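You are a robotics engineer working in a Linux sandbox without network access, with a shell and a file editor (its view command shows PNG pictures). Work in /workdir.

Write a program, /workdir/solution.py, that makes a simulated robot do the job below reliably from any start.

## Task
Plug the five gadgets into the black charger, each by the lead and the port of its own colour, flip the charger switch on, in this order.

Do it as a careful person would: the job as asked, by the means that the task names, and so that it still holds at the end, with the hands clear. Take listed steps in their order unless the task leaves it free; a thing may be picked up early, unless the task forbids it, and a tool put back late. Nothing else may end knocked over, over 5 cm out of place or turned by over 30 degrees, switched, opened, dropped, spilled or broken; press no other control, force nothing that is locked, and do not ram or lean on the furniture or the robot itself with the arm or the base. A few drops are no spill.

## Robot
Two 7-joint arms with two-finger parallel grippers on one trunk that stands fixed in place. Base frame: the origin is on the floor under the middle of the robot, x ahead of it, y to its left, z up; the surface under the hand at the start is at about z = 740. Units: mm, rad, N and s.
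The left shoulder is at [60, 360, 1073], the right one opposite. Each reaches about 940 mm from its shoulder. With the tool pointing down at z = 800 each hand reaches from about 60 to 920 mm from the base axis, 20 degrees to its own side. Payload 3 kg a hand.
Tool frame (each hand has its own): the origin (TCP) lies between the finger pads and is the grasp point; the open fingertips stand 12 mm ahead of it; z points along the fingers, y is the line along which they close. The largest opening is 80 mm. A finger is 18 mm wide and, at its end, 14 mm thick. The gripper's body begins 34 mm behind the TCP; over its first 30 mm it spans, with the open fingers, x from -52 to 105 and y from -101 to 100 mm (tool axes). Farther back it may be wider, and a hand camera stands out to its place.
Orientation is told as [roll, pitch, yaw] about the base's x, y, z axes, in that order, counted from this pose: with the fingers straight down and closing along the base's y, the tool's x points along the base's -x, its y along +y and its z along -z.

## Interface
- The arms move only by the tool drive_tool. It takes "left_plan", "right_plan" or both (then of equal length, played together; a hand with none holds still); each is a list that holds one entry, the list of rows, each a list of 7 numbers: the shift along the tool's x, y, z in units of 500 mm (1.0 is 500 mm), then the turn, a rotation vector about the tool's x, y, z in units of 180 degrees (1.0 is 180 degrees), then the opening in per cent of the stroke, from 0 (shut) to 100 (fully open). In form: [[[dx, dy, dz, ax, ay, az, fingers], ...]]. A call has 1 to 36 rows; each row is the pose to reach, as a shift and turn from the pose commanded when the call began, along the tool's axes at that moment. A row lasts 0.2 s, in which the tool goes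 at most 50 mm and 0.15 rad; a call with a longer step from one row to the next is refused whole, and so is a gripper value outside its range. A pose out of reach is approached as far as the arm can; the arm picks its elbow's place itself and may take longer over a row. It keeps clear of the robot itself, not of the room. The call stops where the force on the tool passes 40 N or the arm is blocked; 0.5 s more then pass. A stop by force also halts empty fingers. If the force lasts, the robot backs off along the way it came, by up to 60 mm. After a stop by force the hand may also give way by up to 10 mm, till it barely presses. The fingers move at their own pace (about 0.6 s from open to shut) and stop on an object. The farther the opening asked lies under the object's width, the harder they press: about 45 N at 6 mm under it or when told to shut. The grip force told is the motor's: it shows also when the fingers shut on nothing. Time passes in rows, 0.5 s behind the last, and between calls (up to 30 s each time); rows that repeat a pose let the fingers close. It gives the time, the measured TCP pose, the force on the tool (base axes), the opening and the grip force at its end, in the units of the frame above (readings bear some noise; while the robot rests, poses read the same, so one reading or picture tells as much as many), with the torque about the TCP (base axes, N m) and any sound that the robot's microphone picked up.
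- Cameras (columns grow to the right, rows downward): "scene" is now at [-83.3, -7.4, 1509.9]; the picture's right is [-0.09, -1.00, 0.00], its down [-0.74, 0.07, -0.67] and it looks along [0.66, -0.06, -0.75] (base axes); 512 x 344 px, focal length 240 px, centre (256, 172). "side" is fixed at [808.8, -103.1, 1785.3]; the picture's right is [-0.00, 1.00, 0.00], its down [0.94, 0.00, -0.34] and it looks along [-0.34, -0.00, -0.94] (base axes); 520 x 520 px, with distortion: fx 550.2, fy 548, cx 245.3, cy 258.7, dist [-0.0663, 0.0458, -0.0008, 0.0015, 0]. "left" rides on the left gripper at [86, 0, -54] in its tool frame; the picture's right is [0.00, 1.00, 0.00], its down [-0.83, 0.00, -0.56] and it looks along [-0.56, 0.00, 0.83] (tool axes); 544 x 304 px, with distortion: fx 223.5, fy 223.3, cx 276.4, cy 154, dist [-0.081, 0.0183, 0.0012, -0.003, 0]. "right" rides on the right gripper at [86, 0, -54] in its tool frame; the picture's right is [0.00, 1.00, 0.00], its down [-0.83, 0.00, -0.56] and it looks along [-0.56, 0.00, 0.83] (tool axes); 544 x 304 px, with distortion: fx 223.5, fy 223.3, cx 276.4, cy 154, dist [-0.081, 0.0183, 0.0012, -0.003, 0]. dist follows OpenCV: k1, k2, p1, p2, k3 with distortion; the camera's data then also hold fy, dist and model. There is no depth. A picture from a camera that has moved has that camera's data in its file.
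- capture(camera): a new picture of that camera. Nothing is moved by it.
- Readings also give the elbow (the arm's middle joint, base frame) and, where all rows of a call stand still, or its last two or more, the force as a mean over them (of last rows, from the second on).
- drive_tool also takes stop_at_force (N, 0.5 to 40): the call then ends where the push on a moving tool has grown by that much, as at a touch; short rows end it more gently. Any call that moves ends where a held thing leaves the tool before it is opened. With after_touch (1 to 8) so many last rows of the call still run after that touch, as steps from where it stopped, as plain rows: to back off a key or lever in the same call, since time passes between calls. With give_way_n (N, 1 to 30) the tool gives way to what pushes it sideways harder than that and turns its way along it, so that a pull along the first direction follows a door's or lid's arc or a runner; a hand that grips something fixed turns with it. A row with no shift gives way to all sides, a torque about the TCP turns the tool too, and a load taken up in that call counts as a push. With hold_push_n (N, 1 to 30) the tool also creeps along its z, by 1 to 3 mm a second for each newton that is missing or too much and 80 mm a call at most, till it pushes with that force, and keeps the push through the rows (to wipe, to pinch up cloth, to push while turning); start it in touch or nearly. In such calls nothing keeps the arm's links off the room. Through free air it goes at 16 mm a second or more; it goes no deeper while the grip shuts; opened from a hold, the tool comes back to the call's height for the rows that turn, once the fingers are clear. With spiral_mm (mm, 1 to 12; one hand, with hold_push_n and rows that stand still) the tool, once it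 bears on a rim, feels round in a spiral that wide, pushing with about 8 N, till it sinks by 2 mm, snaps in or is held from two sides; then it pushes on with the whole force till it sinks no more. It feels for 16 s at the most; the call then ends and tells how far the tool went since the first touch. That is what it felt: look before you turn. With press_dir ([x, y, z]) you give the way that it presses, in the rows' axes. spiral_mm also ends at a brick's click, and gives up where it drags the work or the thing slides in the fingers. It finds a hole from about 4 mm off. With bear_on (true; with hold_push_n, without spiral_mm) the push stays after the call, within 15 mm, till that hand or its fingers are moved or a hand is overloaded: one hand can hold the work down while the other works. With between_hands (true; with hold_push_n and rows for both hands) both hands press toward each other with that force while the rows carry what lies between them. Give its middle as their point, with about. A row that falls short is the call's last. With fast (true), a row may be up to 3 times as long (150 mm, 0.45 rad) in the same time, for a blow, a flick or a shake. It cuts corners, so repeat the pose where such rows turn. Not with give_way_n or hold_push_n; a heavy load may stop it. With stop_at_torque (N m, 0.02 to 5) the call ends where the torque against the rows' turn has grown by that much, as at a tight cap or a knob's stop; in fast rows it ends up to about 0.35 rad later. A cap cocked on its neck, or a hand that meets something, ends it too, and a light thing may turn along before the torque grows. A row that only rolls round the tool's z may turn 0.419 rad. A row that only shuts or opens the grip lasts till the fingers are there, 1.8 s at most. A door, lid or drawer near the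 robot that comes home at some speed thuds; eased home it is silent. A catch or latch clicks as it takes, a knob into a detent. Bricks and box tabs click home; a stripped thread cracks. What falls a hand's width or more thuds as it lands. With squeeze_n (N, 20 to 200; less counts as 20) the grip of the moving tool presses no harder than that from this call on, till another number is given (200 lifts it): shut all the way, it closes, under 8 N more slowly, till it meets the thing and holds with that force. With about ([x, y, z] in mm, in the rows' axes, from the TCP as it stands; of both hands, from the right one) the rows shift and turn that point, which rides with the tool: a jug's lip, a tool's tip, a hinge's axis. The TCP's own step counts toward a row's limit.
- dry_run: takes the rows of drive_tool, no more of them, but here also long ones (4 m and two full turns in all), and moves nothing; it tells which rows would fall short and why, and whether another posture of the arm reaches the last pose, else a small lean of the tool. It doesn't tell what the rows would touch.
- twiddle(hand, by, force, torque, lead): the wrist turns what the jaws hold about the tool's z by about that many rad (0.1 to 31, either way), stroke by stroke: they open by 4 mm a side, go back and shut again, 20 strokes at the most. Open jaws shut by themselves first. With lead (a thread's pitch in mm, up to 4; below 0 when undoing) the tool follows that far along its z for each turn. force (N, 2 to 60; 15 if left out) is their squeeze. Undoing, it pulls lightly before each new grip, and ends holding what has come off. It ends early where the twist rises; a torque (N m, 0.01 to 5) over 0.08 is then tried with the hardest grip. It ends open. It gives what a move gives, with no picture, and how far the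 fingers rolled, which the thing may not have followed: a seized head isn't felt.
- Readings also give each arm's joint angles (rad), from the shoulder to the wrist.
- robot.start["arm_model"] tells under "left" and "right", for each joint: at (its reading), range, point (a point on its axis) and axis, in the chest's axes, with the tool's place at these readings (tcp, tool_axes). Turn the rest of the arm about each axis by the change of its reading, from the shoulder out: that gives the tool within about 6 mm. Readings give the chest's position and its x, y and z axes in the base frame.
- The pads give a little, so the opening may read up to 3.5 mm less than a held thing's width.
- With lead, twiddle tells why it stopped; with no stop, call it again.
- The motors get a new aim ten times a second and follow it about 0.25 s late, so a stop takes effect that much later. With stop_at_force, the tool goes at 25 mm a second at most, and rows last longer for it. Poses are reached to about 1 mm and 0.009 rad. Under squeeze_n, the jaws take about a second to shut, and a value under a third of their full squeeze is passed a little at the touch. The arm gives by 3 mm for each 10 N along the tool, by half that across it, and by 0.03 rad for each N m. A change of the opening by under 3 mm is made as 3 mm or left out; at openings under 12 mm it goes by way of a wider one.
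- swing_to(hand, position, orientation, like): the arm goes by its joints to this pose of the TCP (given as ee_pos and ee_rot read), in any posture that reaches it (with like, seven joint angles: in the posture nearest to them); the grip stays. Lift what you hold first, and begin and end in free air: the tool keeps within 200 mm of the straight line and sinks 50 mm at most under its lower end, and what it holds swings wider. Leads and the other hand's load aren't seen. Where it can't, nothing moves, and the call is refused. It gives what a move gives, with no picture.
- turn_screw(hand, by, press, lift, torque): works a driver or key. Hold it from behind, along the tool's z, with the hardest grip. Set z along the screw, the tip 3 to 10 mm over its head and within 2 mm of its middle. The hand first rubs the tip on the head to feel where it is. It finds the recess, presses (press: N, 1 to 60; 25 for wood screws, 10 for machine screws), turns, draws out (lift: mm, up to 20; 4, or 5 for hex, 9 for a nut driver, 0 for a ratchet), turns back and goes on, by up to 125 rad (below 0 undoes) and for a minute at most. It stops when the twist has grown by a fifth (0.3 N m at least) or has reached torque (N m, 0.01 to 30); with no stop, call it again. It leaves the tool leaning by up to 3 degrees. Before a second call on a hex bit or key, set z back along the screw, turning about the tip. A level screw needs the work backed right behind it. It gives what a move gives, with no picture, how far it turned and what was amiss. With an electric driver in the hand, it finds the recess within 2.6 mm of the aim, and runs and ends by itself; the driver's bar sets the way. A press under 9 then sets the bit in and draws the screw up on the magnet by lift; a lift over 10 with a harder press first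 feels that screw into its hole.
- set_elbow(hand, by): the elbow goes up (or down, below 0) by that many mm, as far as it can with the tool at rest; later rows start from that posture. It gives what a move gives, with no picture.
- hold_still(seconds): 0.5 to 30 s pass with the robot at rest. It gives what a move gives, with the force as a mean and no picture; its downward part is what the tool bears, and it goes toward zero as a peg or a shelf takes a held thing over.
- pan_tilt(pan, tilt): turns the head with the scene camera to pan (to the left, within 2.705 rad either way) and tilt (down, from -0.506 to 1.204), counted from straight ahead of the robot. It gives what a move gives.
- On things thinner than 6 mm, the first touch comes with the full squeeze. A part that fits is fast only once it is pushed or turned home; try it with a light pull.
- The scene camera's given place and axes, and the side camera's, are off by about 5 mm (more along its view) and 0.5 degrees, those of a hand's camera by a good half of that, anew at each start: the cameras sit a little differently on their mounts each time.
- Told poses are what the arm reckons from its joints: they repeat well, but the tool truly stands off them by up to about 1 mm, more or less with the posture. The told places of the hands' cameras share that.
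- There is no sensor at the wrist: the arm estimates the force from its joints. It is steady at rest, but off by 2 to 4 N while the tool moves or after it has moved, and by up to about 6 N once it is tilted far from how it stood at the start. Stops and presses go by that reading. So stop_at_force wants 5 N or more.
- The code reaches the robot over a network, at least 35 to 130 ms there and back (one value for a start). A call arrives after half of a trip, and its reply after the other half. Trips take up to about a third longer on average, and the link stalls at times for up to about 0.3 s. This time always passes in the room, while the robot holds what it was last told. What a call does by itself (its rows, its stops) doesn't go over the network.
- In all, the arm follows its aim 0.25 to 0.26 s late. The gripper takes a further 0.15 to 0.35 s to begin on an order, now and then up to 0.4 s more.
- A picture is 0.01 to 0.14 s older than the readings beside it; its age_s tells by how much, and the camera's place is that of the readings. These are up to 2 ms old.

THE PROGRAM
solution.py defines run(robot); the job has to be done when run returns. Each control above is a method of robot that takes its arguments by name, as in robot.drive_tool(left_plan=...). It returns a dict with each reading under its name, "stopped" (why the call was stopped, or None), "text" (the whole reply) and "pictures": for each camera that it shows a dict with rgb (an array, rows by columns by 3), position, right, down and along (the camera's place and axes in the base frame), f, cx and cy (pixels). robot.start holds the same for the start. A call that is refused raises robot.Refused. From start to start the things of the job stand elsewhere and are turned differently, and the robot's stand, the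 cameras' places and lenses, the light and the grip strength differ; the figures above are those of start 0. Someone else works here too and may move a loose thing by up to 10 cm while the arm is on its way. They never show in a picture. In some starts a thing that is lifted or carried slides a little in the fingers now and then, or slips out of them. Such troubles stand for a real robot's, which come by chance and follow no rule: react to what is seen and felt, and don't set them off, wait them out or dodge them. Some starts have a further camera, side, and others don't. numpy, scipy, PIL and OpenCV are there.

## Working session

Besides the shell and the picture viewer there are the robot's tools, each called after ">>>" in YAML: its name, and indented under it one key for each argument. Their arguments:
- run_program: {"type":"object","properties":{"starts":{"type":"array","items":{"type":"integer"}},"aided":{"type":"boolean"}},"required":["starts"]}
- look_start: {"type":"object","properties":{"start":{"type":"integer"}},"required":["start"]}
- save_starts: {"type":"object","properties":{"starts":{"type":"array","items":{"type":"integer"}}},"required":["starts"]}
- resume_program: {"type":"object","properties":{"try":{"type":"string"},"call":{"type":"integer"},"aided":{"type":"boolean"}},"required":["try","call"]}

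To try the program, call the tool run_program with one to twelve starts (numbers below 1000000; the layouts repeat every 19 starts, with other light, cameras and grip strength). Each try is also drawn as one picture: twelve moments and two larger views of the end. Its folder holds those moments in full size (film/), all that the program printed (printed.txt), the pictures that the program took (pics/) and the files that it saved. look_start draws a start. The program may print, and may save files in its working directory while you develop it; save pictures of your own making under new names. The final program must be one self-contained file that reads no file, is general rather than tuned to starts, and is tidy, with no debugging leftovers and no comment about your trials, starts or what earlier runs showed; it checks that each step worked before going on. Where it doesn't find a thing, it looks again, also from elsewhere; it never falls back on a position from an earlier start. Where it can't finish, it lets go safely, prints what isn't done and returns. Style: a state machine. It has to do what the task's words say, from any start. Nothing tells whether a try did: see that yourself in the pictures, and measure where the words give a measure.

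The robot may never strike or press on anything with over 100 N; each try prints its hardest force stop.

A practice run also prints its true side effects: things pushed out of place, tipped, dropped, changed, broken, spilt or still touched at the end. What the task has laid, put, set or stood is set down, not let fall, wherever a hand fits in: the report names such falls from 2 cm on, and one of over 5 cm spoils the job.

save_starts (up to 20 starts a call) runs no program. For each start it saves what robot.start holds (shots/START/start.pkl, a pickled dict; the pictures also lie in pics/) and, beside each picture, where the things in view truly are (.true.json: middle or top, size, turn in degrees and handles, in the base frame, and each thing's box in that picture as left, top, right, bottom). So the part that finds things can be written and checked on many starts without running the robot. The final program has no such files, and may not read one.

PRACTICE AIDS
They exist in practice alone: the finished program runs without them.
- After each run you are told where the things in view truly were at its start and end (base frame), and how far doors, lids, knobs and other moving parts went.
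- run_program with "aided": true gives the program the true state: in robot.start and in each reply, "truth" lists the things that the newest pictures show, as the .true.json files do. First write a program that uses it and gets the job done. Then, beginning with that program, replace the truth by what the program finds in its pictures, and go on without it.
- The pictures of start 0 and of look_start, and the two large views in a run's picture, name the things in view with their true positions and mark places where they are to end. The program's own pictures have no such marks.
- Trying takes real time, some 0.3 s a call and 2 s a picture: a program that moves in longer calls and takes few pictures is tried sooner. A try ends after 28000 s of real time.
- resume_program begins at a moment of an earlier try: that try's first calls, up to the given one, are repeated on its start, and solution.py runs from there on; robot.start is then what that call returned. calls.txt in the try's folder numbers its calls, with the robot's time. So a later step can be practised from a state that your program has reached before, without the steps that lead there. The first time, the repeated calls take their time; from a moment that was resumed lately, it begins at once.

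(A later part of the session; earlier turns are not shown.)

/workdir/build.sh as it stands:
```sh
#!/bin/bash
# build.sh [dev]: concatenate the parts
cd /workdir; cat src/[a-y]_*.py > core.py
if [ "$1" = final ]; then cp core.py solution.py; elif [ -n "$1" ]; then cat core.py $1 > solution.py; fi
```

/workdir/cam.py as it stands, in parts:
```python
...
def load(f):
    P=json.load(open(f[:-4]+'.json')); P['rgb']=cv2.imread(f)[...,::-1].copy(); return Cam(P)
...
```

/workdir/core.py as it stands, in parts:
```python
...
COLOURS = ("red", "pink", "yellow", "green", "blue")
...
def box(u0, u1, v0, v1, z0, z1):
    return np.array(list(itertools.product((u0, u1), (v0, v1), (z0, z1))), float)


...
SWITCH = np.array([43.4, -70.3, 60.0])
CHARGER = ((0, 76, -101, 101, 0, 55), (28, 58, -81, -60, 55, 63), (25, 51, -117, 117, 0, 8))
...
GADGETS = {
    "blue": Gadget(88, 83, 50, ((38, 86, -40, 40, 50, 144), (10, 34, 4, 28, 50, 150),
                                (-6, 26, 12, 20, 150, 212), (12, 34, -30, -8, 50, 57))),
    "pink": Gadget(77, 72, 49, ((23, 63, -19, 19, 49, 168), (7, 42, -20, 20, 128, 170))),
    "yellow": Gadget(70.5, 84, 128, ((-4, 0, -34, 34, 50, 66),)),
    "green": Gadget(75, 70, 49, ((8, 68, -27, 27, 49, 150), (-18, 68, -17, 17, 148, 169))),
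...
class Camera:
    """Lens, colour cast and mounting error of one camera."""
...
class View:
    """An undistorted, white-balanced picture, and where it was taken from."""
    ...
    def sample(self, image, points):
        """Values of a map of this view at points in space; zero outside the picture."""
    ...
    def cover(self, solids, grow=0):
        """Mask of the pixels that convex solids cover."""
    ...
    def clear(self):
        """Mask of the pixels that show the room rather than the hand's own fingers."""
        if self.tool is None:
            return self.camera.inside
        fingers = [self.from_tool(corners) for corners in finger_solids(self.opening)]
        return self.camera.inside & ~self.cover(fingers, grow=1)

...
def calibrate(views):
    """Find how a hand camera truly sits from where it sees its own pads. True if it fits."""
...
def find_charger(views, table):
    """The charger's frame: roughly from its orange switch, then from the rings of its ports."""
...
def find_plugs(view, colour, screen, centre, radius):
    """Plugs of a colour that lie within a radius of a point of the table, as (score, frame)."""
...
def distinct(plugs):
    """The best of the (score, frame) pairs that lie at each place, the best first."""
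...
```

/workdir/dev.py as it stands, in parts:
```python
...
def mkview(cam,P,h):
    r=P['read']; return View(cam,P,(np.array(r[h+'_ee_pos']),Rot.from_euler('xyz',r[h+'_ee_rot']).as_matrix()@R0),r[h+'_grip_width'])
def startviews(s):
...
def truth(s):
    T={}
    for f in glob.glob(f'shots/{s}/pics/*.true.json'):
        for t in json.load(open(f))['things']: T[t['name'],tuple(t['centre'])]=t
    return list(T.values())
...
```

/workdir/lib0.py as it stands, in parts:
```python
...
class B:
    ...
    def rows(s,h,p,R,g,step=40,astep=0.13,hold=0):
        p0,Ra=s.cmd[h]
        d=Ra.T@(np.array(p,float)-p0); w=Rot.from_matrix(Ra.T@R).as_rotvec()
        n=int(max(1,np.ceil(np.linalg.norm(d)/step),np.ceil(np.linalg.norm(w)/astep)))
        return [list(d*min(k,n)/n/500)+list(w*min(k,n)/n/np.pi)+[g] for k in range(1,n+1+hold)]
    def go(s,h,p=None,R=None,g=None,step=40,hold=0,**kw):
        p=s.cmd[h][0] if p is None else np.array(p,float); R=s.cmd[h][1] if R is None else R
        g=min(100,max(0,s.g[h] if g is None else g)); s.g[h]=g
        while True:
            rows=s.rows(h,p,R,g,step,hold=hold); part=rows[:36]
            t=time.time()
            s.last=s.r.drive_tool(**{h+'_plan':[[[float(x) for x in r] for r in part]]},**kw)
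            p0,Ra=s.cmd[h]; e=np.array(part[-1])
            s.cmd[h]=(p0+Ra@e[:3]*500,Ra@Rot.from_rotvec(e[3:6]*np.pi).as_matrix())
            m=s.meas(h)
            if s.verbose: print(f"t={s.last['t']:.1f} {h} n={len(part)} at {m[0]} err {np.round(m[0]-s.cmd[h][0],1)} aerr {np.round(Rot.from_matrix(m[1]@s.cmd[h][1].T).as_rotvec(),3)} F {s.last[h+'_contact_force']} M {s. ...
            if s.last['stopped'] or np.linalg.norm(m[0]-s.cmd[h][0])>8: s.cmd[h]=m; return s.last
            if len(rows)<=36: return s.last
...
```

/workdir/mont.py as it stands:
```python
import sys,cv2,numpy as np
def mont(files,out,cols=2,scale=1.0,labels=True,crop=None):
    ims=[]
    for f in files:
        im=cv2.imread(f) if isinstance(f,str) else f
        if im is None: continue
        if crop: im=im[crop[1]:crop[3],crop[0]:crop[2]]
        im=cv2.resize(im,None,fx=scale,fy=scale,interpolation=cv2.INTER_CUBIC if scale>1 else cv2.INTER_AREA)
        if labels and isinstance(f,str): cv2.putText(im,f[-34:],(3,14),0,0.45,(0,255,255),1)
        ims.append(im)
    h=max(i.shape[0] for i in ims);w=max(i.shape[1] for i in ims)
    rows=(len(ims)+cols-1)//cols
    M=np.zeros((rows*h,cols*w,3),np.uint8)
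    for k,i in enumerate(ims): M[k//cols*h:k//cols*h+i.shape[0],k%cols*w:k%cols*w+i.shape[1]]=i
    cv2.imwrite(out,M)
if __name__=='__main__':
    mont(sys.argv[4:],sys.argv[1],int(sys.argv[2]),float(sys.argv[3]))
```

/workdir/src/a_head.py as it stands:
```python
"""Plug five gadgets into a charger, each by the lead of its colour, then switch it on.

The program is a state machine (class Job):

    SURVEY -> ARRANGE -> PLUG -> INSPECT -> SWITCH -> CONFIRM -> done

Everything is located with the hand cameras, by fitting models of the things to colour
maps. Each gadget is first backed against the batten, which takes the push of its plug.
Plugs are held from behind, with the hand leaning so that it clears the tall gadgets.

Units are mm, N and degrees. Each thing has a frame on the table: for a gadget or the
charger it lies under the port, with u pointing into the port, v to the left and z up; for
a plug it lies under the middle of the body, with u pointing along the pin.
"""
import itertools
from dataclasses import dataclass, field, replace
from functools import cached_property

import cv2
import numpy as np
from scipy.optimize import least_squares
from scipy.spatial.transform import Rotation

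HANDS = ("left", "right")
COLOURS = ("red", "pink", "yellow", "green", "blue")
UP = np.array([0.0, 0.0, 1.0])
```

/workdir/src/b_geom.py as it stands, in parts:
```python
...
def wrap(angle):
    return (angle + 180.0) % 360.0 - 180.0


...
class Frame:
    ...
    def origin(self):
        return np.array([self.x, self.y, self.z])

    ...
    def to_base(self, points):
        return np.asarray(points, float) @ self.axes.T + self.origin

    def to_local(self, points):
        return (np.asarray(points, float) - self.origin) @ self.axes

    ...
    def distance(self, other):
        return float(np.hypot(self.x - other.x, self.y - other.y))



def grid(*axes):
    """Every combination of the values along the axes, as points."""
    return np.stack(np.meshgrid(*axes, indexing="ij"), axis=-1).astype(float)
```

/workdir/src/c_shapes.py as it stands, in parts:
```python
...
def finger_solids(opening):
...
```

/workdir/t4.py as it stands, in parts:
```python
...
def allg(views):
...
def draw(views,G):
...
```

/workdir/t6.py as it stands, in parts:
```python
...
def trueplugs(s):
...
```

```bash
cd /workdir && df -h . | tail -1; grep -rh "dry\|fall short" runs/*/printed.txt | cut -c1-420 | head -8; head -8 runs/008_start3/calls.txt | cut -c1-200; cat runs/008_start3/pics/004_left.json | head -c 600
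```

```text
/dev/vda        252G  1.7G   80G   3% /
{'stopped': None, 'text': 'left hand would fall short: row 1, 2, 3, 4, 5, 6 (row 1: the arm would meet the other arm; short by 6.0 mm and 0.0 rad; no clear posture reaches the last pose from here)', 'left hand would fall short': 'row 1, 2, 3, 4, 5, 6 (row 1: the arm would meet the other arm; short by 6.0 mm and 0.0 rad; no clear posture reaches the last pose from here)', 'pictures': {}}
{'stopped': None, 'text': 'left hand would fall short: row 4, 5, 6, 7, 8, 9, 10, 11, 12, 13, 14, 15, 16, 17 (row 4: the arm would meet the other arm; short by 3.0 mm and 0.14 rad; another posture of the arm reaches the last pose)', 'left hand would fall short': 'row 4, 5, 6, 7, 8, 9, 10, 11, 12, 13, 14, 15, 16, 17 (row 4: the arm would meet the other arm; short by 3.0 mm and 0.14 rad; another posture of the arm reach
{'stopped': None, 'text': 'left hand would fall short: row 4, 5, 6, 7, 8, 9 (row 4: the arm would meet the other arm; short by 3.0 mm and 0.087 rad; no clear posture reaches the last pose from here; it does with the tool turned by [-0.122, -0.209, -0.105] rad about the base axes)', 'left hand would fall short': 'row 4, 5, 6, 7, 8, 9 (row 4: the arm would meet the other arm; short by 3.0 mm and 0.087 rad; no clear pos
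1 2.6 s drive_tool
2 4.4 s drive_tool
3 7.5 s drive_tool
4 7.7 s capture
5 9.7 s drive_tool
6 9.8 s capture
7 11.8 s drive_tool
8 11.9 s capturecat: runs/008_start3/pics/004_left.json: No such file or directory
```

```bash
cd /workdir && cat > src/f_arm.py <<'E'


# --------------------------------------------------------------------------- arms

FINGERS_DOWN = np.diag([-1.0, 1.0, -1.0])
SHOULDER, REACH = np.array([60.0, 360.0, 1073.0]), 716.0


@dataclass(frozen=True)
class Pose:
    """A place of the tool. Its camera is behind it, seen along the yaw; with a lean, the
    fingers point forward as well as down, and with a roll to the left."""
    x: float
    y: float
    z: float
    yaw: float = 0.0
    lean: float = 0.0
    roll: float = 0.0

    @classmethod
    def at(cls, point, yaw=0.0, lean=0.0, roll=0.0):
        return cls(*map(float, point), float(yaw), float(lean), float(roll))

    @cached_property
    def position(self):
        return np.array([self.x, self.y, self.z])

    @cached_property
    def rotation(self):
        return Rotation.from_euler("ZYX", [self.yaw, -self.lean, self.roll],
                                   degrees=True).as_matrix() @ FINGERS_DOWN

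    def moved(self, shift):
        return Pose.at(self.position + shift, self.yaw, self.lean, self.roll)

    def at_least(self, height):
        return replace(self, z=max(self.z, height))


def between(poses, step, turn):
    """Poses along a path, at most a step and a turn apart, without the first."""
    path = []
    for start, end in zip(poses, poses[1:]):
        first, change = np.array(astuple(start)), np.subtract(astuple(end), astuple(start))
        count = int(np.ceil(max(np.linalg.norm(change[:3]) / step,
                                np.abs(change[3:]).sum() / turn, 1e-6)))
        path += [Pose(*(first + change * (k + 1) / count)) for k in range(count)]
    return path


def surface(limits, spacing=12.0):
    """Points all over the faces of a box."""
    limits = np.reshape(limits, (3, 2))
    points = grid(*[np.linspace(low, high, int((high - low) / spacing) + 2)
                    for low, high in limits]).reshape(-1, 3)
    return points[(points[:, :, None] == limits).any(axis=(1, 2))]


@lru_cache
def hand_points(opening):
    """The hand's surface in the tool frame: first the fingers, then all the rest."""
    fingers = np.vstack([np.vstack([corners, (corners[:8] + corners[8:]) / 2])
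                         for corners in finger_solids(opening)])
    camera = [(x, y, z) for y in (-14, 0, 14) for x, z in (
        (96, -47), (77, -60), (108, -66), (89, -79), (86, -53), (102, -56), (70, -71), (70, -85),
        (55, -77), (55, -91), (40, -83), (40, -97))]
    return fingers, np.vstack([surface((-21, 21, -101, 101, -100, -34)), camera,
                               surface((-31, 31, -96, 96, -165, -100), 16),
                               surface((-52, -30, -18, 18, -81, -45))])


class Arm:
    """One arm, moved to poses in the base frame."""

    def __init__(self, robot, hand):
        self.robot, self.hand = robot, hand
        self.side = 1 if hand == "left" else -1
        self.shoulder = SHOULDER * [1, self.side, 1]
        self.reading = robot.start
        self.camera = Camera(robot.start["pictures"][hand])
        self.aim = Pose(0, 0, 0)
        self.aim = self.measured
        self.opening = self.width

    def read(self, name):
        return np.array(self.reading[f"{self.hand}_{name}"], float)

    @property
    def measured(self):
        roll, pitch, yaw = np.degrees(self.read("ee_rot"))
        return Pose.at(self.read("ee_pos"), self.aim.yaw + wrap(yaw - self.aim.yaw), -pitch, roll)

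    @property
    def width(self):
        return float(self.read("grip_width"))

    @property
    def force(self):
        return self.read("contact_force")

    def azimuth(self, pose):
        return np.degrees(np.arctan2(pose.y - self.shoulder[1], pose.x - self.shoulder[0]))

    def wound(self, pose):
        """The pose with its yaw counted within the wrist's range."""
        middle = self.azimuth(pose) - 61 * self.side
        return replace(pose, yaw=middle + wrap(pose.yaw - middle))

    def wrist(self, pose):
        axis = pose.rotation[:, 2]
        flange = pose.position - 207 * axis
        inward = self.shoulder - flange
        inward -= axis * (inward @ axis)
        return flange + 88 * inward / np.linalg.norm(inward)

    def strain(self, pose):
        """How near a pose is to the end of the arm's or the wrist's range; over 1 is beyond."""
        turn = abs(wrap(pose.yaw - self.azimuth(pose) + 61 * self.side))
        return max(np.linalg.norm(self.wrist(pose) - self.shoulder) / REACH, turn / 160)

    def balls(self, pose, opening, fingers=True):
        """Centres and radii of balls that outline the hand, the wrist and the forearm."""
        tips, rest = hand_points(round(opening))
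        points = (np.vstack([tips, rest]) if fingers else rest) @ pose.rotation.T + pose.position
        wrist = self.wrist(pose)
        forearm = self.shoulder + 250 * UP - wrist
        thick = ([pose.position - back * pose.rotation[:, 2] for back in (140, 175, 210)]
                 + [wrist + length * forearm / np.linalg.norm(forearm) for length in (0, 60, 130)])
        return np.vstack([points, thick]), np.r_[np.zeros(len(points)), 50, 55, 55, 70, 70, 70]

    def plan(self, path):
        axes = self.aim.rotation
        return {f"{self.hand}_plan": [[
            [*map(float, (pose.position - self.aim.position) @ axes / 500),
             *map(float, Rotation.from_matrix(axes.T @ pose.rotation).as_rotvec() / np.pi),
             float(np.clip(self.opening / 0.8, 0, 100))] for pose in path]]}

    def reaches(self, *poses):
        """Whether the arm could follow a path from where it is."""
        path = between((self.aim,) + poses, 250, 40)
        try:
            return "fall short" not in self.robot.dry_run(**self.plan(path))["text"]
        except self.robot.Refused:
            return False

    def move(self, *poses, opening=None, step=45.0, rest=0, **options):
        """Follow a path and rest for some rows. False if the arm is stopped or falls short."""
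        if opening is not None:
            self.opening = opening
        path = between((self.aim,) + poses, step, min(8.0, step / 3))
        path += [poses[-1] if poses else self.aim] * rest
        for first in range(0, len(path), 22):
            part = path[first:first + 22]
            self.reading = self.robot.drive_tool(**self.plan(part), **options)
            self.aim = part[-1]
            if self.reading["stopped"] or self.lag > 14:
                self.aim = self.measured
                return False
        return True

    @property
    def lag(self):
        return float(np.linalg.norm(self.aim.position - self.measured.position))

    def settle(self):
        """Take up what is left between the aim and the measured pose, in free air."""
        goal = self.aim
        for _ in range(3):
            self.aim = self.measured
            if np.linalg.norm(goal.position - self.aim.position) < 0.35:
                break
            self.move(goal, rest=2)
        self.aim = goal

    def grip(self, opening, **options):
        """Open or shut the fingers and wait for them."""
        self.move(opening=opening, rest=6, **options)

    def look(self):
        picture = self.robot.capture(camera=self.hand)["pictures"][self.hand]
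        pose = self.measured
        return View(self.camera, picture, (pose.position, pose.rotation), self.width)
E
python3 - <<'E'
s=open('src/a_head.py').read()
s=s.replace('from dataclasses import dataclass, field, replace\nfrom functools import cached_property','from dataclasses import astuple, dataclass, replace\nfrom functools import cached_property, lru_cache')
open('src/a_head.py','w').write(s)
E
cat > hook.py <<'E'


import pickle, time
LOG = []
_look = Arm.look
def look(self):
    v = _look(self)
    P = self.robot.last_picture
    LOG.append(dict(hand=self.hand, n=self.robot.n, tool=v.tool, opening=v.opening, mount=self.camera.mount.copy(), t=self.reading['t'],
                    pic={k: x for k, x in P.items() if k != 'rgb'}, png=cv2.imencode('.png', P['rgb'])[1].tobytes(), note=NOTE[0]))
    return v
NOTE = ['']
Arm.look = look
class Spy:
    def __init__(s, r):
        s.r = r; s.n = 0; s.start = r.start; s.Refused = r.Refused; s.calls = []
    def __getattr__(s, name):
        f = getattr(s.r, name)
        def g(**kw):
            s.n += 1
            out = f(**kw)
            if name == 'capture': s.last_picture = out['pictures'][kw['camera']]
            s.calls.append((s.n, name, kw, {k: x for k, x in out.items() if k != 'pictures'}))
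            return out
        return g
def dump(spy, extra=None):
    pickle.dump(dict(views=LOG, calls=spy.calls, start={k: x for k, x in spy.start.items() if k != 'pictures'},
                     pics={h: spy.start['pictures'][h] for h in HANDS}, extra=extra), open('log.pkl', 'wb'))
E
cat hook.py > d1.py; cat >> d1.py <<'E'
def run(robot):
    spy=Spy(robot); arms=[Arm(spy,h) for h in HANDS]
    for a in arms: print(a.move(Pose(330,a.side*520,1060),opening=80),end=' ')
    for a in arms:
        s=a.side
        for p in (Pose(560,s*380,1010),Pose(720,s*260,1030,0,-15),Pose(560,s*250,1030,0,-35),Pose(580,s*30,1010)):
            print(a.move(p,rest=1),round(a.lag,1),end=' '); a.look()
        a.move(Pose(330,a.side*520,1060))
    dump(spy)
E
./build.sh d1.py
```

```text
(no output)
```

>>> run_program:
  starts: [114,115,116,117,118,119,120,121,122,123]

```text
start 114: the program ran to its end; ended at 31 s after 20 calls; force stops 0; side effects: none; picture: runs/009_start114/film.png
truly, at the start (base frame, mm): green lead middle [464.0, 207.0, 742.0]; green plug middle [389.0, 91.0, 746.0], turned -114.0 degrees; green plug middle [427.0, 74.0, 746.0], turned -141.0 degrees; red lead middle [559.0, 144.0, 743.0]; red plug middle [475.0, 4.0, 746.0], turned 163.0 degrees; red plug middle [510.0, -11.0, 746.0], turned -156.0 degrees; yellow lead middle [592.0, 23.0, 744.0]; yellow plug middle [591.0, -109.0, 746.0], turned -167.0 degrees; yellow plug middle [632.0, -106.0, 746.0], turned 178.0 degrees; blue lead middle [436.0, -293.0, 742.0]; blue plug middle [430.0, -145.0, 746.0], turned 44.0 degrees; blue plug middle [472.0, -150.0, 746.0], turned 70.0 degrees; pink lead middle [519.0, -335.0, 742.0]; pink plug middle [512.0, -212.0, 746.0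], turned 58.0 degrees; pink plug middle [554.0, -216.0, 746.0], turned 52.0 degrees; charger switch middle [707.0, -120.0, 797.0], turned to -9.0 degrees (shut -9.0, open 9.0)
truly, at the end (base frame, mm): green lead middle [464.0, 207.0, 742.0]; green plug middle [389.0, 91.0, 746.0], turned -114.0 degrees; green plug middle [427.0, 74.0, 746.0], turned -141.0 degrees; red lead middle [559.0, 144.0, 743.0]; red plug middle [475.0, 4.0, 746.0], turned 163.0 degrees; red plug middle [510.0, -11.0, 746.0], turned -156.0 degrees; yellow lead middle [592.0, 23.0, 744.0]; yellow plug middle [591.0, -109.0, 746.0], turned -167.0 degrees; yellow plug middle [632.0, -106.0, 746.0], turned 178.0 degrees; blue lead middle [436.0, -293.0, 742.0]; blue plug middle [430.0, -145.0, 746.0], turned 44.0 degrees; blue plug middle [472.0, -150.0, 746.0], turned 70.0 degrees; pink lead middle [519.0, -335.0, 742.0]; pink plug middle [512.0, -212.0, 746.0], turned 58.0 degrees; pink plug middle [554.0, -216.0, 746.0], turned 52.0 degrees; charger switch middle [707.0, -120.0, 797.0], turned to -9.0 degrees (shut -9.0, open 9.0)
truly, parts that move: charger switch turns from -9 (shut) to 9 (open) degrees: -9 at the start, -9 to -9 on the way, -9 at the end
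True True True 1.2 True 0.8 True 0.5 True 0.8 True 0.7 True 0.8 True 0.6 True 0.2

start 115: the program ran to its end; ended at 30 s after 20 calls; force stops 0; side effects: none; picture: runs/009_start115/film.png
truly, at the start (base frame, mm): green lead middle [412.0, 244.0, 742.0]; green plug middle [353.0, 119.0, 746.0], turned -107.0 degrees; green plug middle [393.0, 107.0, 746.0], turned -134.0 degrees; red lead middle [506.0, 321.0, 742.0]; red plug middle [465.0, 176.0, 746.0], turned -112.0 degrees; red plug middle [501.0, 156.0, 746.0], turned -164.0 degrees; yellow lead middle [549.0, 181.0, 742.0]; yellow plug middle [544.0, 45.0, 746.0], turned 83.0 degrees; yellow plug middle [581.0, 64.0, 746.0], turned -100.0 degrees; blue lead middle [494.0, -105.0, 746.0]; blue plug middle [440.0, 30.0, 746.0], turned -64.0 degrees; blue plug middle [481.0, 40.0, 746.0], turned 115.0 degrees; pink lead middle [455.0, -154.0, 742.0]; pink plug middle [485.0, -34.0, 746.0], turned -100.0 degrees; pink plug middle [523.0, -51.0, 746.0], turned 159.0 degrees; charger switch middle [707.0, -20.0, 797.0], turned to -9.0 degrees (shut -9.0, open 9.0)
truly, at the end (base frame, mm): green lead middle [412.0, 244.0, 742.0]; green plug middle [353.0, 119.0, 746.0], turned -107.0 degrees; green plug middle [393.0, 107.0, 746.0], turned -134.0 degrees; red lead middle [506.0, 321.0, 742.0]; red plug middle [465.0, 176.0, 746.0], turned -112.0 degrees; red plug middle [501.0, 156.0, 746.0], turned -164.0 degrees; yellow lead middle [549.0, 181.0, 742.0]; yellow plug middle [544.0, 45.0, 746.0], turned 83.0 degrees; yellow plug middle [581.0, 64.0, 746.0], turned -100.0 degrees; blue lead middle [494.0, -105.0, 746.0]; blue plug middle [440.0, 30.0, 746.0], turned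 -64.0 degrees; blue plug middle [481.0, 40.0, 746.0], turned 115.0 degrees; pink lead middle [455.0, -154.0, 742.0]; pink plug middle [485.0, -34.0, 746.0], turned -100.0 degrees; pink plug middle [523.0, -51.0, 746.0], turned 159.0 degrees; charger switch middle [707.0, -20.0, 797.0], turned to -9.0 degrees (shut -9.0, open 9.0)
truly, parts that move: charger switch turns from -9 (shut) to 9 (open) degrees: -9 at the start, -9 to -9 on the way, -9 at the end
True True True 0.1 True 1.1 True 0.8 True 0.2 True 0.9 True 0.9 True 0.6 True 0.5

start 116: the program ran to its end; ended at 29 s after 20 calls; force stops 0; side effects: none; picture: runs/009_start116/film.png
truly, at the start (base frame, mm): green lead middle [545.0, 197.0, 742.0]; green plug middle [448.0, 98.0, 746.0], turned -125.0 degrees; green plug middle [482.0, 73.0, 746.0], turned -152.0 degrees; red lead middle [630.0, 50.0, 743.0]; red plug middle [554.0, -87.0, 746.0], turned -97.0 degrees; red plug middle [593.0, -101.0, 746.0], turned -109.0 degrees; yellow lead middle [627.0, 140.0, 742.0]; yellow plug middle [597.0, 13.0, 746.0], turned -143.0 degrees; yellow plug middle [638.0, 6.0, 746.0], turned 147.0 degrees; blue lead middle [465.0, -385.0, 742.0]; blue plug middle [454.0, -237.0, 746.0], turned 46.0 degrees; blue plug middle [496.0, -240.0, 746.0], turned 73.0 degrees; pink lead middle [550.0, -296.0, 742.0]; pink plug middle [523.0, -176.0, 746.0], turned 68.0 degrees; pink plug middle [565.0, -174.0, 746.0], turned 62.0 degrees; charger switch middle [757.0, -170.0, 797.0], turned to -9.0 degrees (shut -9.0, open 9.0)
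truly, at the end (base frame, mm): green lead middle [545.0, 197.0, 742.0]; green plug middle [448.0, 98.0, 746.0], turned -125.0 degrees; green plug middle [482.0, 73.0, 746.0], turned -152.0 degrees; red lead middle [630.0, 50.0, 743.0]; red plug middle [554.0, -87.0, 746.0], turned -97.0 degrees; red plug middle [593.0, -101.0, 746.0], turned -109.0 degrees; yellow lead middle [627.0, 140.0, 742.0]; yellow plug middle [597.0, 13.0, 746.0], turned -143.0 degrees; yellow plug middle [638.0, 6.0, 746.0], turned 147.0 degrees; blue lead middle [465.0, -385.0, 742.0]; blue plug middle [454.0, -237.0, 746.0], turned 46.0 degrees; blue plug middle [496.0, -240.0, 746.0], turned 73.0 degrees; pink lead middle [550.0, -296.0, 742.0]; pink plug middle [523.0, -176.0, 746.0], turned 68.0 degrees; pink plug middle [565.0, -174.0, 746.0], turned 62.0 degrees; charger switch middle [757.0, -170.0, 797.0], turned to -9.0 degrees (shut -9.0, open 9.0)
truly, parts that move: charger switch turns from -9 (shut) to 9 (open) degrees: -9 at the start, -9 to -9 on the way, -9 at the end
True True True 1.0 True 0.9 True 0.9 True 0.4 True 0.5 True 0.5 True 0.2 True 0.9

start 117: the program ran to its end; ended at 30 s after 20 calls; force stops 0; side effects: none; picture: runs/009_start117/film.png
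truly, at the start (base frame, mm): green lead middle [420.0, 155.0, 742.0]; green plug middle [375.0, 24.0, 746.0], turned -100.0 degrees; green plug middle [417.0, 17.0, 746.0], turned -127.0 degrees; red lead middle [512.0, 284.0, 742.0]; red plug middle [450.0, 133.0, 746.0], turned -150.0 degrees; red plug middle [491.0, 122.0, 746.0], turned -91.0 degrees; yellow lead middle [585.0, 206.0, 742.0]; yellow plug middle [579.0, 76.0, 746.0], turned -120.0 degrees; yellow plug middle [621.0, 75.0, 746.0], turned 164.0 degrees; blue lead middle [405.0, -236.0, 742.0]; blue plug middle [438.0, -91.0, 746.0], turned 29.0 degrees; blue plug middle [477.0, -107.0, 746.0], turned 55.0 degrees; pink lead middle [557.0, -171.0, 742.0]; pink plug middle [562.0, -48.0, 746.0], turned 53.0 degrees; pink plug middle [603.0, -57.0, 746.0], turned 47.0 degrees; charger switch middle [707.0, -70.0, 797.0], turned to -9.0 degrees (shut -9.0, open 9.0)
truly, at the end (base frame, mm): green lead middle [420.0, 155.0, 742.0]; green plug middle [375.0, 24.0, 746.0], turned -100.0 degrees; green plug middle [417.0, 17.0, 746.0], turned -127.0 degrees; red lead middle [512.0, 284.0, 742.0]; red plug middle [450.0, 133.0, 746.0], turned -150.0 degrees; red plug middle [491.0, 122.0, 746.0], turned -91.0 degrees; yellow lead middle [585.0, 206.0, 742.0]; yellow plug middle [579.0, 76.0, 746.0], turned -120.0 degrees; yellow plug middle [621.0, 75.0, 746.0], turned 164.0 degrees; blue lead middle [405.0, -236.0, 742.0]; blue plug middle [438.0, -91.0, 746.0], turned 29.0 degrees; blue plug middle [477.0, -107.0, 746.0], turned 55.0 degrees; pink lead middle [557.0, -171.0, 742.0]; pink plug middle [562.0, -48.0, 746.0], turned 53.0 degrees; pink plug middle [603.0, -57.0, 746.0], turned 47.0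 degrees; charger switch middle [707.0, -70.0, 797.0], turned to -9.0 degrees (shut -9.0, open 9.0)
truly, parts that move: charger switch turns from -9 (shut) to 9 (open) degrees: -9 at the start, -9 to -9 on the way, -9 at the end
True True True 0.8 True 0.6 True 0.6 True 1.0 True 0.7 True 0.8 True 0.5 True 0.5

start 118: the program ran to its end; ended at 28 s after 20 calls; force stops 0; side effects: none; picture: runs/009_start118/film.png
truly, at the start (base frame, mm): green lead middle [292.0, 130.0, 742.0]; green plug middle [317.0, -6.0, 746.0], turned -164.0 degrees; green plug middle [356.0, 8.0, 746.0], turned -158.0 degrees; red lead middle [485.0, 325.0, 742.0]; red plug middle [485.0, 162.0, 746.0], turned 114.0 degrees; red plug middle [527.0, 167.0, 746.0], turned -69.0 degrees; yellow lead middle [455.0, 173.0, 743.0]; yellow plug middle [483.0, 44.0, 746.0], turned -60.0 degrees; yellow plug middle [521.0, 60.0, 746.0], turned 48.0 degrees; blue lead middle [438.0, -250.0, 742.0]; blue plug middle [385.0, -112.0, 746.0], turned 63.0 degrees; blue plug middle [426.0, -103.0, 746.0], turned 89.0 degrees; pink lead middle [520.0, -165.0, 742.0]; pink plug middle [540.0, -43.0, 746.0], turned 46.0 degrees; pink plug middle [580.0, -57.0, 746.0], turned 40.0 degrees; charger switch middle [657.0, -70.0, 797.0], turned to -9.0 degrees (shut -9.0, open 9.0)
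truly, at the end (base frame, mm): green lead middle [292.0, 130.0, 742.0]; green plug middle [317.0, -6.0, 746.0], turned -164.0 degrees; green plug middle [356.0, 8.0, 746.0], turned -158.0 degrees; red lead middle [485.0, 325.0, 742.0]; red plug middle [485.0, 162.0, 746.0], turned 114.0 degrees; red plug middle [527.0, 167.0, 746.0], turned -69.0 degrees; yellow lead middle [455.0, 173.0, 743.0]; yellow plug middle [483.0, 44.0, 746.0], turned -60.0 degrees; yellow plug middle [521.0, 60.0, 746.0], turned 48.0 degrees; blue lead middle [438.0, -250.0, 742.0]; blue plug middle [385.0, -112.0, 746.0], turned 63.0 degrees; blue plug middle [426.0, -103.0, 746.0], turned 89.0 degrees; pink lead middle [520.0, -165.0, 742.0]; pink plug middle [540.0, -43.0, 746.0], turned 46.0 degrees; pink plug middle [580.0, -57.0, 746.0], turned 40.0 degrees; charger switch middle [657.0, -70.0, 797.0], turned to -9.0 degrees (shut -9.0, open 9.0)
truly, parts that move: charger switch turns from -9 (shut) to 9 (open) degrees: -9 at the start, -9 to -9 on the way, -9 at the end
True True True 0.2 True 0.4 True 0.5 True 0.4 True 0.9 True 0.1 True 1.0 True 0.8

start 119: the program ran to its end; ended at 28 s after 20 calls; force stops 0; side effects: none; picture: runs/009_start119/film.png
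truly, at the start (base frame, mm): green lead middle [409.0, 245.0, 742.0]; green plug middle [359.0, 116.0, 746.0], turned 80.0 degrees; green plug middle [400.0, 107.0, 746.0], turned -128.0 degrees; red lead middle [414.0, 160.0, 744.0]; red plug middle [430.0, 1.0, 746.0], turned -159.0 degrees; red plug middle [470.0, 11.0, 746.0], turned -99.0 degrees; yellow lead middle [517.0, 142.0, 742.0]; yellow plug middle [519.0, 9.0, 746.0], turned -100.0 degrees; yellow plug middle [561.0, 17.0, 746.0], turned -107.0 degrees; blue lead middle [385.0, -229.0, 742.0]; blue plug middle [422.0, -85.0, 746.0], turned 27.0 degrees; blue plug middle [461.0, -102.0, 746.0], turned 54.0 degrees; pink lead middle [584.0, -220.0, 742.0]; pink plug middle [508.0, -123.0, 746.0], turned 93.0 degrees; pink plug middle [545.0, -103.0, 746.0], turned 87.0 degrees; charger switch middle [707.0, -70.0, 797.0], turned to -9.0 degrees (shut -9.0, open 9.0)
truly, at the end (base frame, mm): green lead middle [409.0, 245.0, 742.0]; green plug middle [359.0, 116.0, 746.0], turned 80.0 degrees; green plug middle [400.0, 107.0, 746.0], turned -128.0 degrees; red lead middle [414.0, 160.0, 744.0]; red plug middle [430.0, 1.0, 746.0], turned -159.0 degrees; red plug middle [470.0, 11.0, 746.0], turned -99.0 degrees; yellow lead middle [517.0, 142.0, 742.0]; yellow plug middle [519.0, 9.0, 746.0], turned -100.0 degrees; yellow plug middle [561.0, 17.0, 746.0], turned -107.0 degrees; blue lead middle [385.0, -229.0, 742.0]; blue plug middle [422.0, -85.0, 746.0], turned 27.0 degrees; blue plug middle [461.0, -102.0, 746.0], turned 54.0 degrees; pink lead middle [584.0, -220.0, 742.0]; pink plug middle [508.0, -123.0, 746.0], turned 93.0 degrees; pink plug middle [545.0, -103.0, 746.0], turned 87.0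 degrees; charger switch middle [707.0, -70.0, 797.0], turned to -9.0 degrees (shut -9.0, open 9.0)
truly, parts that move: charger switch turns from -9 (shut) to 9 (open) degrees: -9 at the start, -9 to -9 on the way, -9 at the end
True True True 0.2 True 0.3 True 0.7 True 0.7 True 0.2 True 0.3 True 0.7 True 0.6

start 120: the program ran to its end; ended at 29 s after 20 calls; force stops 0; side effects: none; picture: runs/009_start120/film.png
truly, at the start (base frame, mm): green lead middle [429.0, 340.0, 740.0]; green plug middle [472.0, 209.0, 746.0], turned -133.0 degrees; green plug middle [509.0, 228.0, 746.0], turned -153.0 degrees; red lead middle [614.0, 235.0, 743.0]; red plug middle [522.0, 99.0, 746.0], turned 142.0 degrees; red plug middle [560.0, 82.0, 746.0], turned -176.0 degrees; yellow lead middle [671.0, 230.0, 743.0]; yellow plug middle [637.0, 102.0, 746.0], turned -27.0 degrees; yellow plug middle [677.0, 96.0, 746.0], turned 33.0 degrees; blue lead middle [573.0, -141.0, 743.0]; blue plug middle [517.0, -3.0, 746.0], turned -163.0 degrees; blue plug middle [558.0, 7.0, 746.0], turned -168.0 degrees; pink lead middle [634.0, -149.0, 743.0]; pink plug middle [633.0, -28.0, 746.0], turned 14.0 degrees; pink plug middle [674.0, -31.0, 746.0], turned -28.0 degrees; charger switch middle [807.0, -20.0, 797.0], turned to -9.0 degrees (shut -9.0, open 9.0)
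truly, at the end (base frame, mm): green lead middle [429.0, 340.0, 740.0]; green plug middle [472.0, 209.0, 746.0], turned -133.0 degrees; green plug middle [509.0, 228.0, 746.0], turned -153.0 degrees; red lead middle [614.0, 235.0, 743.0]; red plug middle [522.0, 99.0, 746.0], turned 142.0 degrees; red plug middle [560.0, 82.0, 746.0], turned -176.0 degrees; yellow lead middle [671.0, 230.0, 743.0]; yellow plug middle [637.0, 102.0, 746.0], turned -27.0 degrees; yellow plug middle [677.0, 96.0, 746.0], turned 33.0 degrees; blue lead middle [573.0, -141.0, 743.0]; blue plug middle [517.0, -3.0, 746.0], turned -163.0 degrees; blue plug middle [558.0, 7.0, 746.0], turned -168.0 degrees; pink lead middle [634.0, -149.0, 743.0]; pink plug middle [633.0, -28.0, 746.0], turned 14.0 degrees; pink plug middle [674.0, -31.0, 746.0], turned -28.0 degrees; charger switch middle [807.0, -20.0, 797.0], turned to -9.0 degrees (shut -9.0, open 9.0)
truly, parts that move: charger switch turns from -9 (shut) to 9 (open) degrees: -9 at the start, -9 to -9 on the way, -9 at the end
True True True 0.4 True 0.4 True 0.5 True 0.9 True 0.8 True 0.5 True 1.2 True 0.3

start 121: the program ran to its end; ended at 29 s after 20 calls; force stops 0; side effects: none; picture: runs/009_start121/film.png
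truly, at the start (base frame, mm): green lead middle [472.0, 127.0, 742.0]; green plug middle [455.0, -10.0, 746.0], turned -88.0 degrees; green plug middle [497.0, -9.0, 746.0], turned -115.0 degrees; red lead middle [545.0, 119.0, 743.0]; red plug middle [548.0, -45.0, 746.0], turned -138.0 degrees; red plug middle [589.0, -38.0, 746.0], turned -88.0 degrees; yellow lead middle [603.0, 79.0, 743.0]; yellow plug middle [670.0, -36.0, 746.0], turned -144.0 degrees; yellow plug middle [702.0, -11.0, 746.0], turned -145.0 degrees; blue lead middle [556.0, -282.0, 744.0]; blue plug middle [488.0, -151.0, 746.0], turned 22.0 degrees; blue plug middle [528.0, -138.0, 746.0], turned 38.0 degrees; pink lead middle [597.0, -301.0, 743.0]; pink plug middle [596.0, -173.0, 746.0], turned 178.0 degrees; pink plug middle [638.0, -191.0, 746.0], turned -176.0 degrees; charger switch middle [807.0, -120.0, 797.0], turned to -9.0 degrees (shut -9.0, open 9.0)
truly, at the end (base frame, mm): green lead middle [472.0, 127.0, 742.0]; green plug middle [455.0, -10.0, 746.0], turned -88.0 degrees; green plug middle [497.0, -9.0, 746.0], turned -115.0 degrees; red lead middle [545.0, 119.0, 743.0]; red plug middle [548.0, -45.0, 746.0], turned -138.0 degrees; red plug middle [589.0, -38.0, 746.0], turned -88.0 degrees; yellow lead middle [603.0, 79.0, 743.0]; yellow plug middle [670.0, -36.0, 746.0], turned -144.0 degrees; yellow plug middle [702.0, -11.0, 746.0], turned -145.0 degrees; blue lead middle [556.0, -282.0, 744.0]; blue plug middle [488.0, -151.0, 746.0], turned 22.0 degrees; blue plug middle [528.0, -138.0, 746.0], turned 38.0 degrees; pink lead middle [597.0, -301.0, 743.0]; pink plug middle [596.0, -173.0, 746.0], turned 178.0 degrees; pink plug middle [638.0, -191.0, 746.0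], turned -176.0 degrees; charger switch middle [807.0, -120.0, 797.0], turned to -9.0 degrees (shut -9.0, open 9.0)
truly, parts that move: charger switch turns from -9 (shut) to 9 (open) degrees: -9 at the start, -9 to -9 on the way, -9 at the end
True True True 1.0 True 1.2 True 0.9 True 1.1 True 0.4 True 0.1 True 0.7 True 0.2

start 122: the program ran to its end; ended at 30 s after 20 calls; force stops 0; side effects: none; picture: runs/009_start122/film.png
truly, at the start (base frame, mm): green lead middle [458.0, 305.0, 742.0]; green plug middle [445.0, 168.0, 746.0], turned -86.0 degrees; green plug middle [487.0, 170.0, 746.0], turned -113.0 degrees; red lead middle [585.0, 352.0, 742.0]; red plug middle [569.0, 190.0, 746.0], turned -134.0 degrees; red plug middle [611.0, 191.0, 746.0], turned -74.0 degrees; yellow lead middle [695.0, 201.0, 742.0]; yellow plug middle [645.0, 85.0, 746.0], turned -116.0 degrees; yellow plug middle [682.0, 65.0, 746.0], turned 111.0 degrees; blue lead middle [494.0, -87.0, 742.0]; blue plug middle [529.0, 57.0, 746.0], turned 28.0 degrees; blue plug middle [568.0, 41.0, 746.0], turned 55.0 degrees; pink lead middle [689.0, -236.0, 742.0]; pink plug middle [617.0, -141.0, 746.0], turned 111.0 degrees; pink plug middle [651.0, -116.0, 746.0], turned -108.0 degrees; charger switch middle [807.0, -20.0, 797.0], turned to -9.0 degrees (shut -9.0, open 9.0)
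truly, at the end (base frame, mm): green lead middle [458.0, 305.0, 742.0]; green plug middle [445.0, 168.0, 746.0], turned -86.0 degrees; green plug middle [487.0, 170.0, 746.0], turned -113.0 degrees; red lead middle [585.0, 352.0, 742.0]; red plug middle [569.0, 190.0, 746.0], turned -134.0 degrees; red plug middle [611.0, 191.0, 746.0], turned -74.0 degrees; yellow lead middle [695.0, 201.0, 742.0]; yellow plug middle [645.0, 85.0, 746.0], turned -116.0 degrees; yellow plug middle [682.0, 65.0, 746.0], turned 111.0 degrees; blue lead middle [494.0, -87.0, 742.0]; blue plug middle [529.0, 57.0, 746.0], turned 28.0 degrees; blue plug middle [568.0, 41.0, 746.0], turned 55.0 degrees; pink lead middle [689.0, -236.0, 742.0]; pink plug middle [617.0, -141.0, 746.0], turned 111.0 degrees; pink plug middle [651.0, -116.0, 746.0], turned -108.0 degrees; charger switch middle [807.0, -20.0, 797.0], turned to -9.0 degrees (shut -9.0, open 9.0)
truly, parts that move: charger switch turns from -9 (shut) to 9 (open) degrees: -9 at the start, -9 to -9 on the way, -9 at the end
True True True 0.1 True 0.4 True 0.5 True 0.8 True 0.4 True 0.5 True 0.6 True 0.8

start 123: the program ran to its end; ended at 33 s after 20 calls; force stops 0; side effects: none; picture: runs/009_start123/film.png
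truly, at the start (base frame, mm): green lead middle [531.0, 206.0, 742.0]; green plug middle [449.0, 94.0, 746.0], turned -122.0 degrees; green plug middle [486.0, 75.0, 746.0], turned -118.0 degrees; red lead middle [588.0, 99.0, 743.0]; red plug middle [492.0, -34.0, 746.0], turned 101.0 degrees; red plug middle [531.0, -53.0, 746.0], turned 60.0 degrees; yellow lead middle [546.0, 83.0, 744.0]; yellow plug middle [576.0, -47.0, 747.0], turned -67.0 degrees; yellow plug middle [615.0, -31.0, 746.0], turned 161.0 degrees; blue lead middle [477.0, -426.0, 742.0]; blue plug middle [494.0, -279.0, 746.0], turned 35.0 degrees; blue plug middle [535.0, -290.0, 746.0], turned 62.0 degrees; pink lead middle [660.0, -279.0, 742.0]; pink plug middle [643.0, -160.0, 746.0], turned 81.0 degrees; pink plug middle [685.0, -156.0, 746.0], turned -134.0 degrees; charger switch middle [757.0, -170.0, 797.0], turned to -9.0 degrees (shut -9.0, open 9.0)
truly, at the end (base frame, mm): green lead middle [531.0, 206.0, 742.0]; green plug middle [449.0, 94.0, 746.0], turned -122.0 degrees; green plug middle [486.0, 75.0, 746.0], turned -118.0 degrees; red lead middle [588.0, 99.0, 743.0]; red plug middle [492.0, -34.0, 746.0], turned 101.0 degrees; red plug middle [531.0, -53.0, 746.0], turned 60.0 degrees; yellow lead middle [546.0, 83.0, 744.0]; yellow plug middle [576.0, -47.0, 747.0], turned -67.0 degrees; yellow plug middle [615.0, -31.0, 746.0], turned 161.0 degrees; blue lead middle [477.0, -426.0, 742.0]; blue plug middle [494.0, -279.0, 746.0], turned 35.0 degrees; blue plug middle [535.0, -290.0, 746.0], turned 62.0 degrees; pink lead middle [660.0, -279.0, 742.0]; pink plug middle [643.0, -160.0, 746.0], turned 81.0 degrees; pink plug middle [685.0, -156.0, 746.0], turned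 -134.0 degrees; charger switch middle [757.0, -170.0, 797.0], turned to -9.0 degrees (shut -9.0, open 9.0)
truly, parts that move: charger switch turns from -9 (shut) to 9 (open) degrees: -9 at the start, -9 to -9 on the way, -9 at the end
True True True 0.6 True 0.3 True 0.5 True 0.5 True 1.4 True 0.5 True 1.1 True 0.9
```

```bash
cd /workdir && cat >> dev.py <<'E'
def loadlog(run,calib=False):
    L=pickle.load(open((run if run.startswith('runs') else glob.glob(f'runs/{run}')[0])+'/log.pkl','rb'))
    cams={h:Camera(L['pics'][h]) for h in HANDS}; V=[]
    for r in L['views']:
        cams[r['hand']].mount=r['mount']
        P=dict(r['pic'],rgb=cv2.imdecode(np.frombuffer(r['png'],np.uint8),1))
        v=View(cams[r['hand']],P,r['tool'],r['opening']); v.hand=r['hand']; v.n=r['n']; v.note=r['note']; V.append(v)
    if calib:
        L['ok']=[calibrate([v for v in V if v.hand==h][:4]) for h in HANDS]
    L['V']=V; return L
E
cat > t7.py <<'E'
from dev import *
from t4 import *
from t6 import trueplugs
ims=[]; strips=[]
for s in range(114,124):
    L=loadlog(f'runs/009_start{s}',True); views=L['V']
    G,info=allg(views); ch=find_charger(views,740); sw=[t for t in truth(s%19) if 'switch' in t['name']][0]['centre']
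    print(s%19,L['ok'],'ch',ch.origin[:2].round(),(ch.to_base(SWITCH)-sw)[:2].round(1),round(ch.yaw,1),' '.join(f"{c[0]}:{75-ch.to_local(f.to_base([GADGETS[c].depth,0,0]))[0]:.0f},{ch.to_local(f.origin)[1]:.0f},{f.yaw:.0f}({info[c][1]:.2f})" for c,f in sorted(G.items(),key=lambda t:-t[1].y)))
    TP=trueplugs(s%19); o=[]
    for c in COLOURS:
        A=[]
        for v in views:
            sc=v.cover([f.to_base(box(*b)) for g,f in G.items() for b in GADGETS[g].boxes]+[ch.to_base(box(*b)) for b in CHARGER],2)|~v.clear
            A+=find_plugs(v,c,sc,np.array([550,0,740.]),600)
        A=distinct(A); o.append(c[0]+':'+','.join(f"{q:.2f}"+('' if min(f.distance(g)+abs(wrap(f.yaw-g.yaw))/3 for g in TP[c])<7 else 'X') for q,f in A[:3]))
    print('     ',*o)
    ims+=draw([views[1],views[5]],G)
    P=ch.to_base(grid(np.arange(55,115,1.5),np.arange(450,-600,-1.5),[37])[:,:,0])
    strips.append(np.vstack([np.hstack([v.sample(v.rgb*v.clear[...,None],P)[...,::-1] for v in (views[1],views[5])])]).clip(0,255).astype(np.uint8))
mont(ims,'v/a.png',4,0.72); mont(strips,'v/b.png',1,1.15)
E
python3 t7.py
```

```text
0 [np.True_, np.True_] ch [663. -50.] [-0.7 -0. ] 0.0 b:16,303,5(0.83) p:-1,183,5(0.64) y:-10,-174,-0(0.71) g:30,-296,13(0.76) r:9,-408,-5(0.81)
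      r:1.27,1.26,0.15X p:1.26,1.26,0.30X y:1.29,1.29,0.33X g:1.24,1.22 b:1.25,0.82
1 [np.False_, np.False_] ch [661.  51.] [-2.7  0.4] -0.3 b:29,274,16(0.80) p:5,178,1(0.61) y:80,-70,-6(0.60) g:-4,-278,8(0.68) r:21,-407,-8(0.71)
      r:1.26,1.16 p:1.22,1.00,0.23X y:1.27,1.26 g:1.05X,1.04 b:1.01,1.00
2 [np.True_, np.True_] ch [ 713. -101.] [-0.9 -0.9] 0.2 b:24,273,17(0.71) p:2,182,-2(0.71) y:78,-147,-25(0.80) g:22,-273,-11(0.84) r:15,-412,-3(0.89)
      r:1.29,1.28,0.24X p:1.26,1.25 y:1.28,1.26 g:1.27,1.22 b:1.25,0.70,0.27X
3 [np.False_, np.True_] ch [662.   1.] [-1.2  1.2] 0.1 b:37,275,4(0.75) p:45,169,5(0.59) y:-141,-50,-12(0.61) g:3,-299,11(0.76) r:19,-411,7(0.93)
      r:1.29,1.26X p:1.30,1.28,0.30X y:1.26,1.25 g:1.26,1.26 b:1.24,1.15
4 [np.True_, np.True_] ch [614.  -1.] [-0.1 -1.8] -0.1 b:9,284,3(0.57) p:16,189,-4(0.61) y:26,-173,7(0.68) g:14,-269,-4(0.46) r:-2,-384,-5(0.96)
      r:1.26,1.12 p:1.29,1.28,0.30X y:1.29,1.28,0.75X g:1.28,1.27,0.48X b:1.25,1.19
5 [np.True_, np.True_] ch [662.  -1.] [-1.2 -0.9] 0.0 b:-1,301,7(0.76) p:34,160,27(0.60) y:65,-162,15(0.72) g:4,-280,-0(0.72) r:4,-408,4(0.91)
      r:1.27,1.24,0.43X p:1.28,1.27,0.32X y:1.29,1.25,0.28X g:1.24,0.92X b:0.83,0.75X
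6 [np.True_, np.True_] ch [763.  49.] [-1.  -1.4] 0.1 b:4,291,-1(0.94) p:43,175,3(0.81) y:-10,-175,1(0.77) g:31,-296,-6(0.88) r:-9,-406,0(0.89)
      r:1.29,1.27 p:1.28,1.26,0.29X y:1.27,1.26 g:1.26,1.15,0.27X b:1.26,1.26
7 [np.True_, np.True_] ch [765. -51.] [ 1.8 -1. ] -0.0 b:5,273,5(0.75) p:54,171,0(0.63) y:55,-178,12(0.68) g:10,-288,13(0.95) r:-147,-295,-8(0.59)
      r:1.30,1.29 p:1.25,1.25,0.35X y:1.29,1.29 g:1.23,1.23 b:1.24,1.23
8 [np.True_, np.True_] ch [762.  49.] [-1.3 -0.7] 0.2 b:30,285,20(0.56) p:28,156,22(0.42) y:3,-169,-5(0.66) g:39,-272,-4(0.61) r:-3,-411,-5(0.70)
      r:1.29,1.29,0.59X p:1.30,1.25,0.48X y:1.27,1.25 g:1.27,1.10X b:1.15,0.97
9 [np.True_, np.False_] ch [ 707. -101.] [-6.3 -0.7] 0.1 b:26,272,6(0.38) p:30,158,-1(0.49) y:29,-173,1(0.50) g:35,-292,5(0.76) r:-5,-405,3(0.69)
      r:1.29,1.29,0.32X p:1.28,1.25 y:1.30,1.28,0.34X g:1.26,1.21 b:1.25,1.20
```

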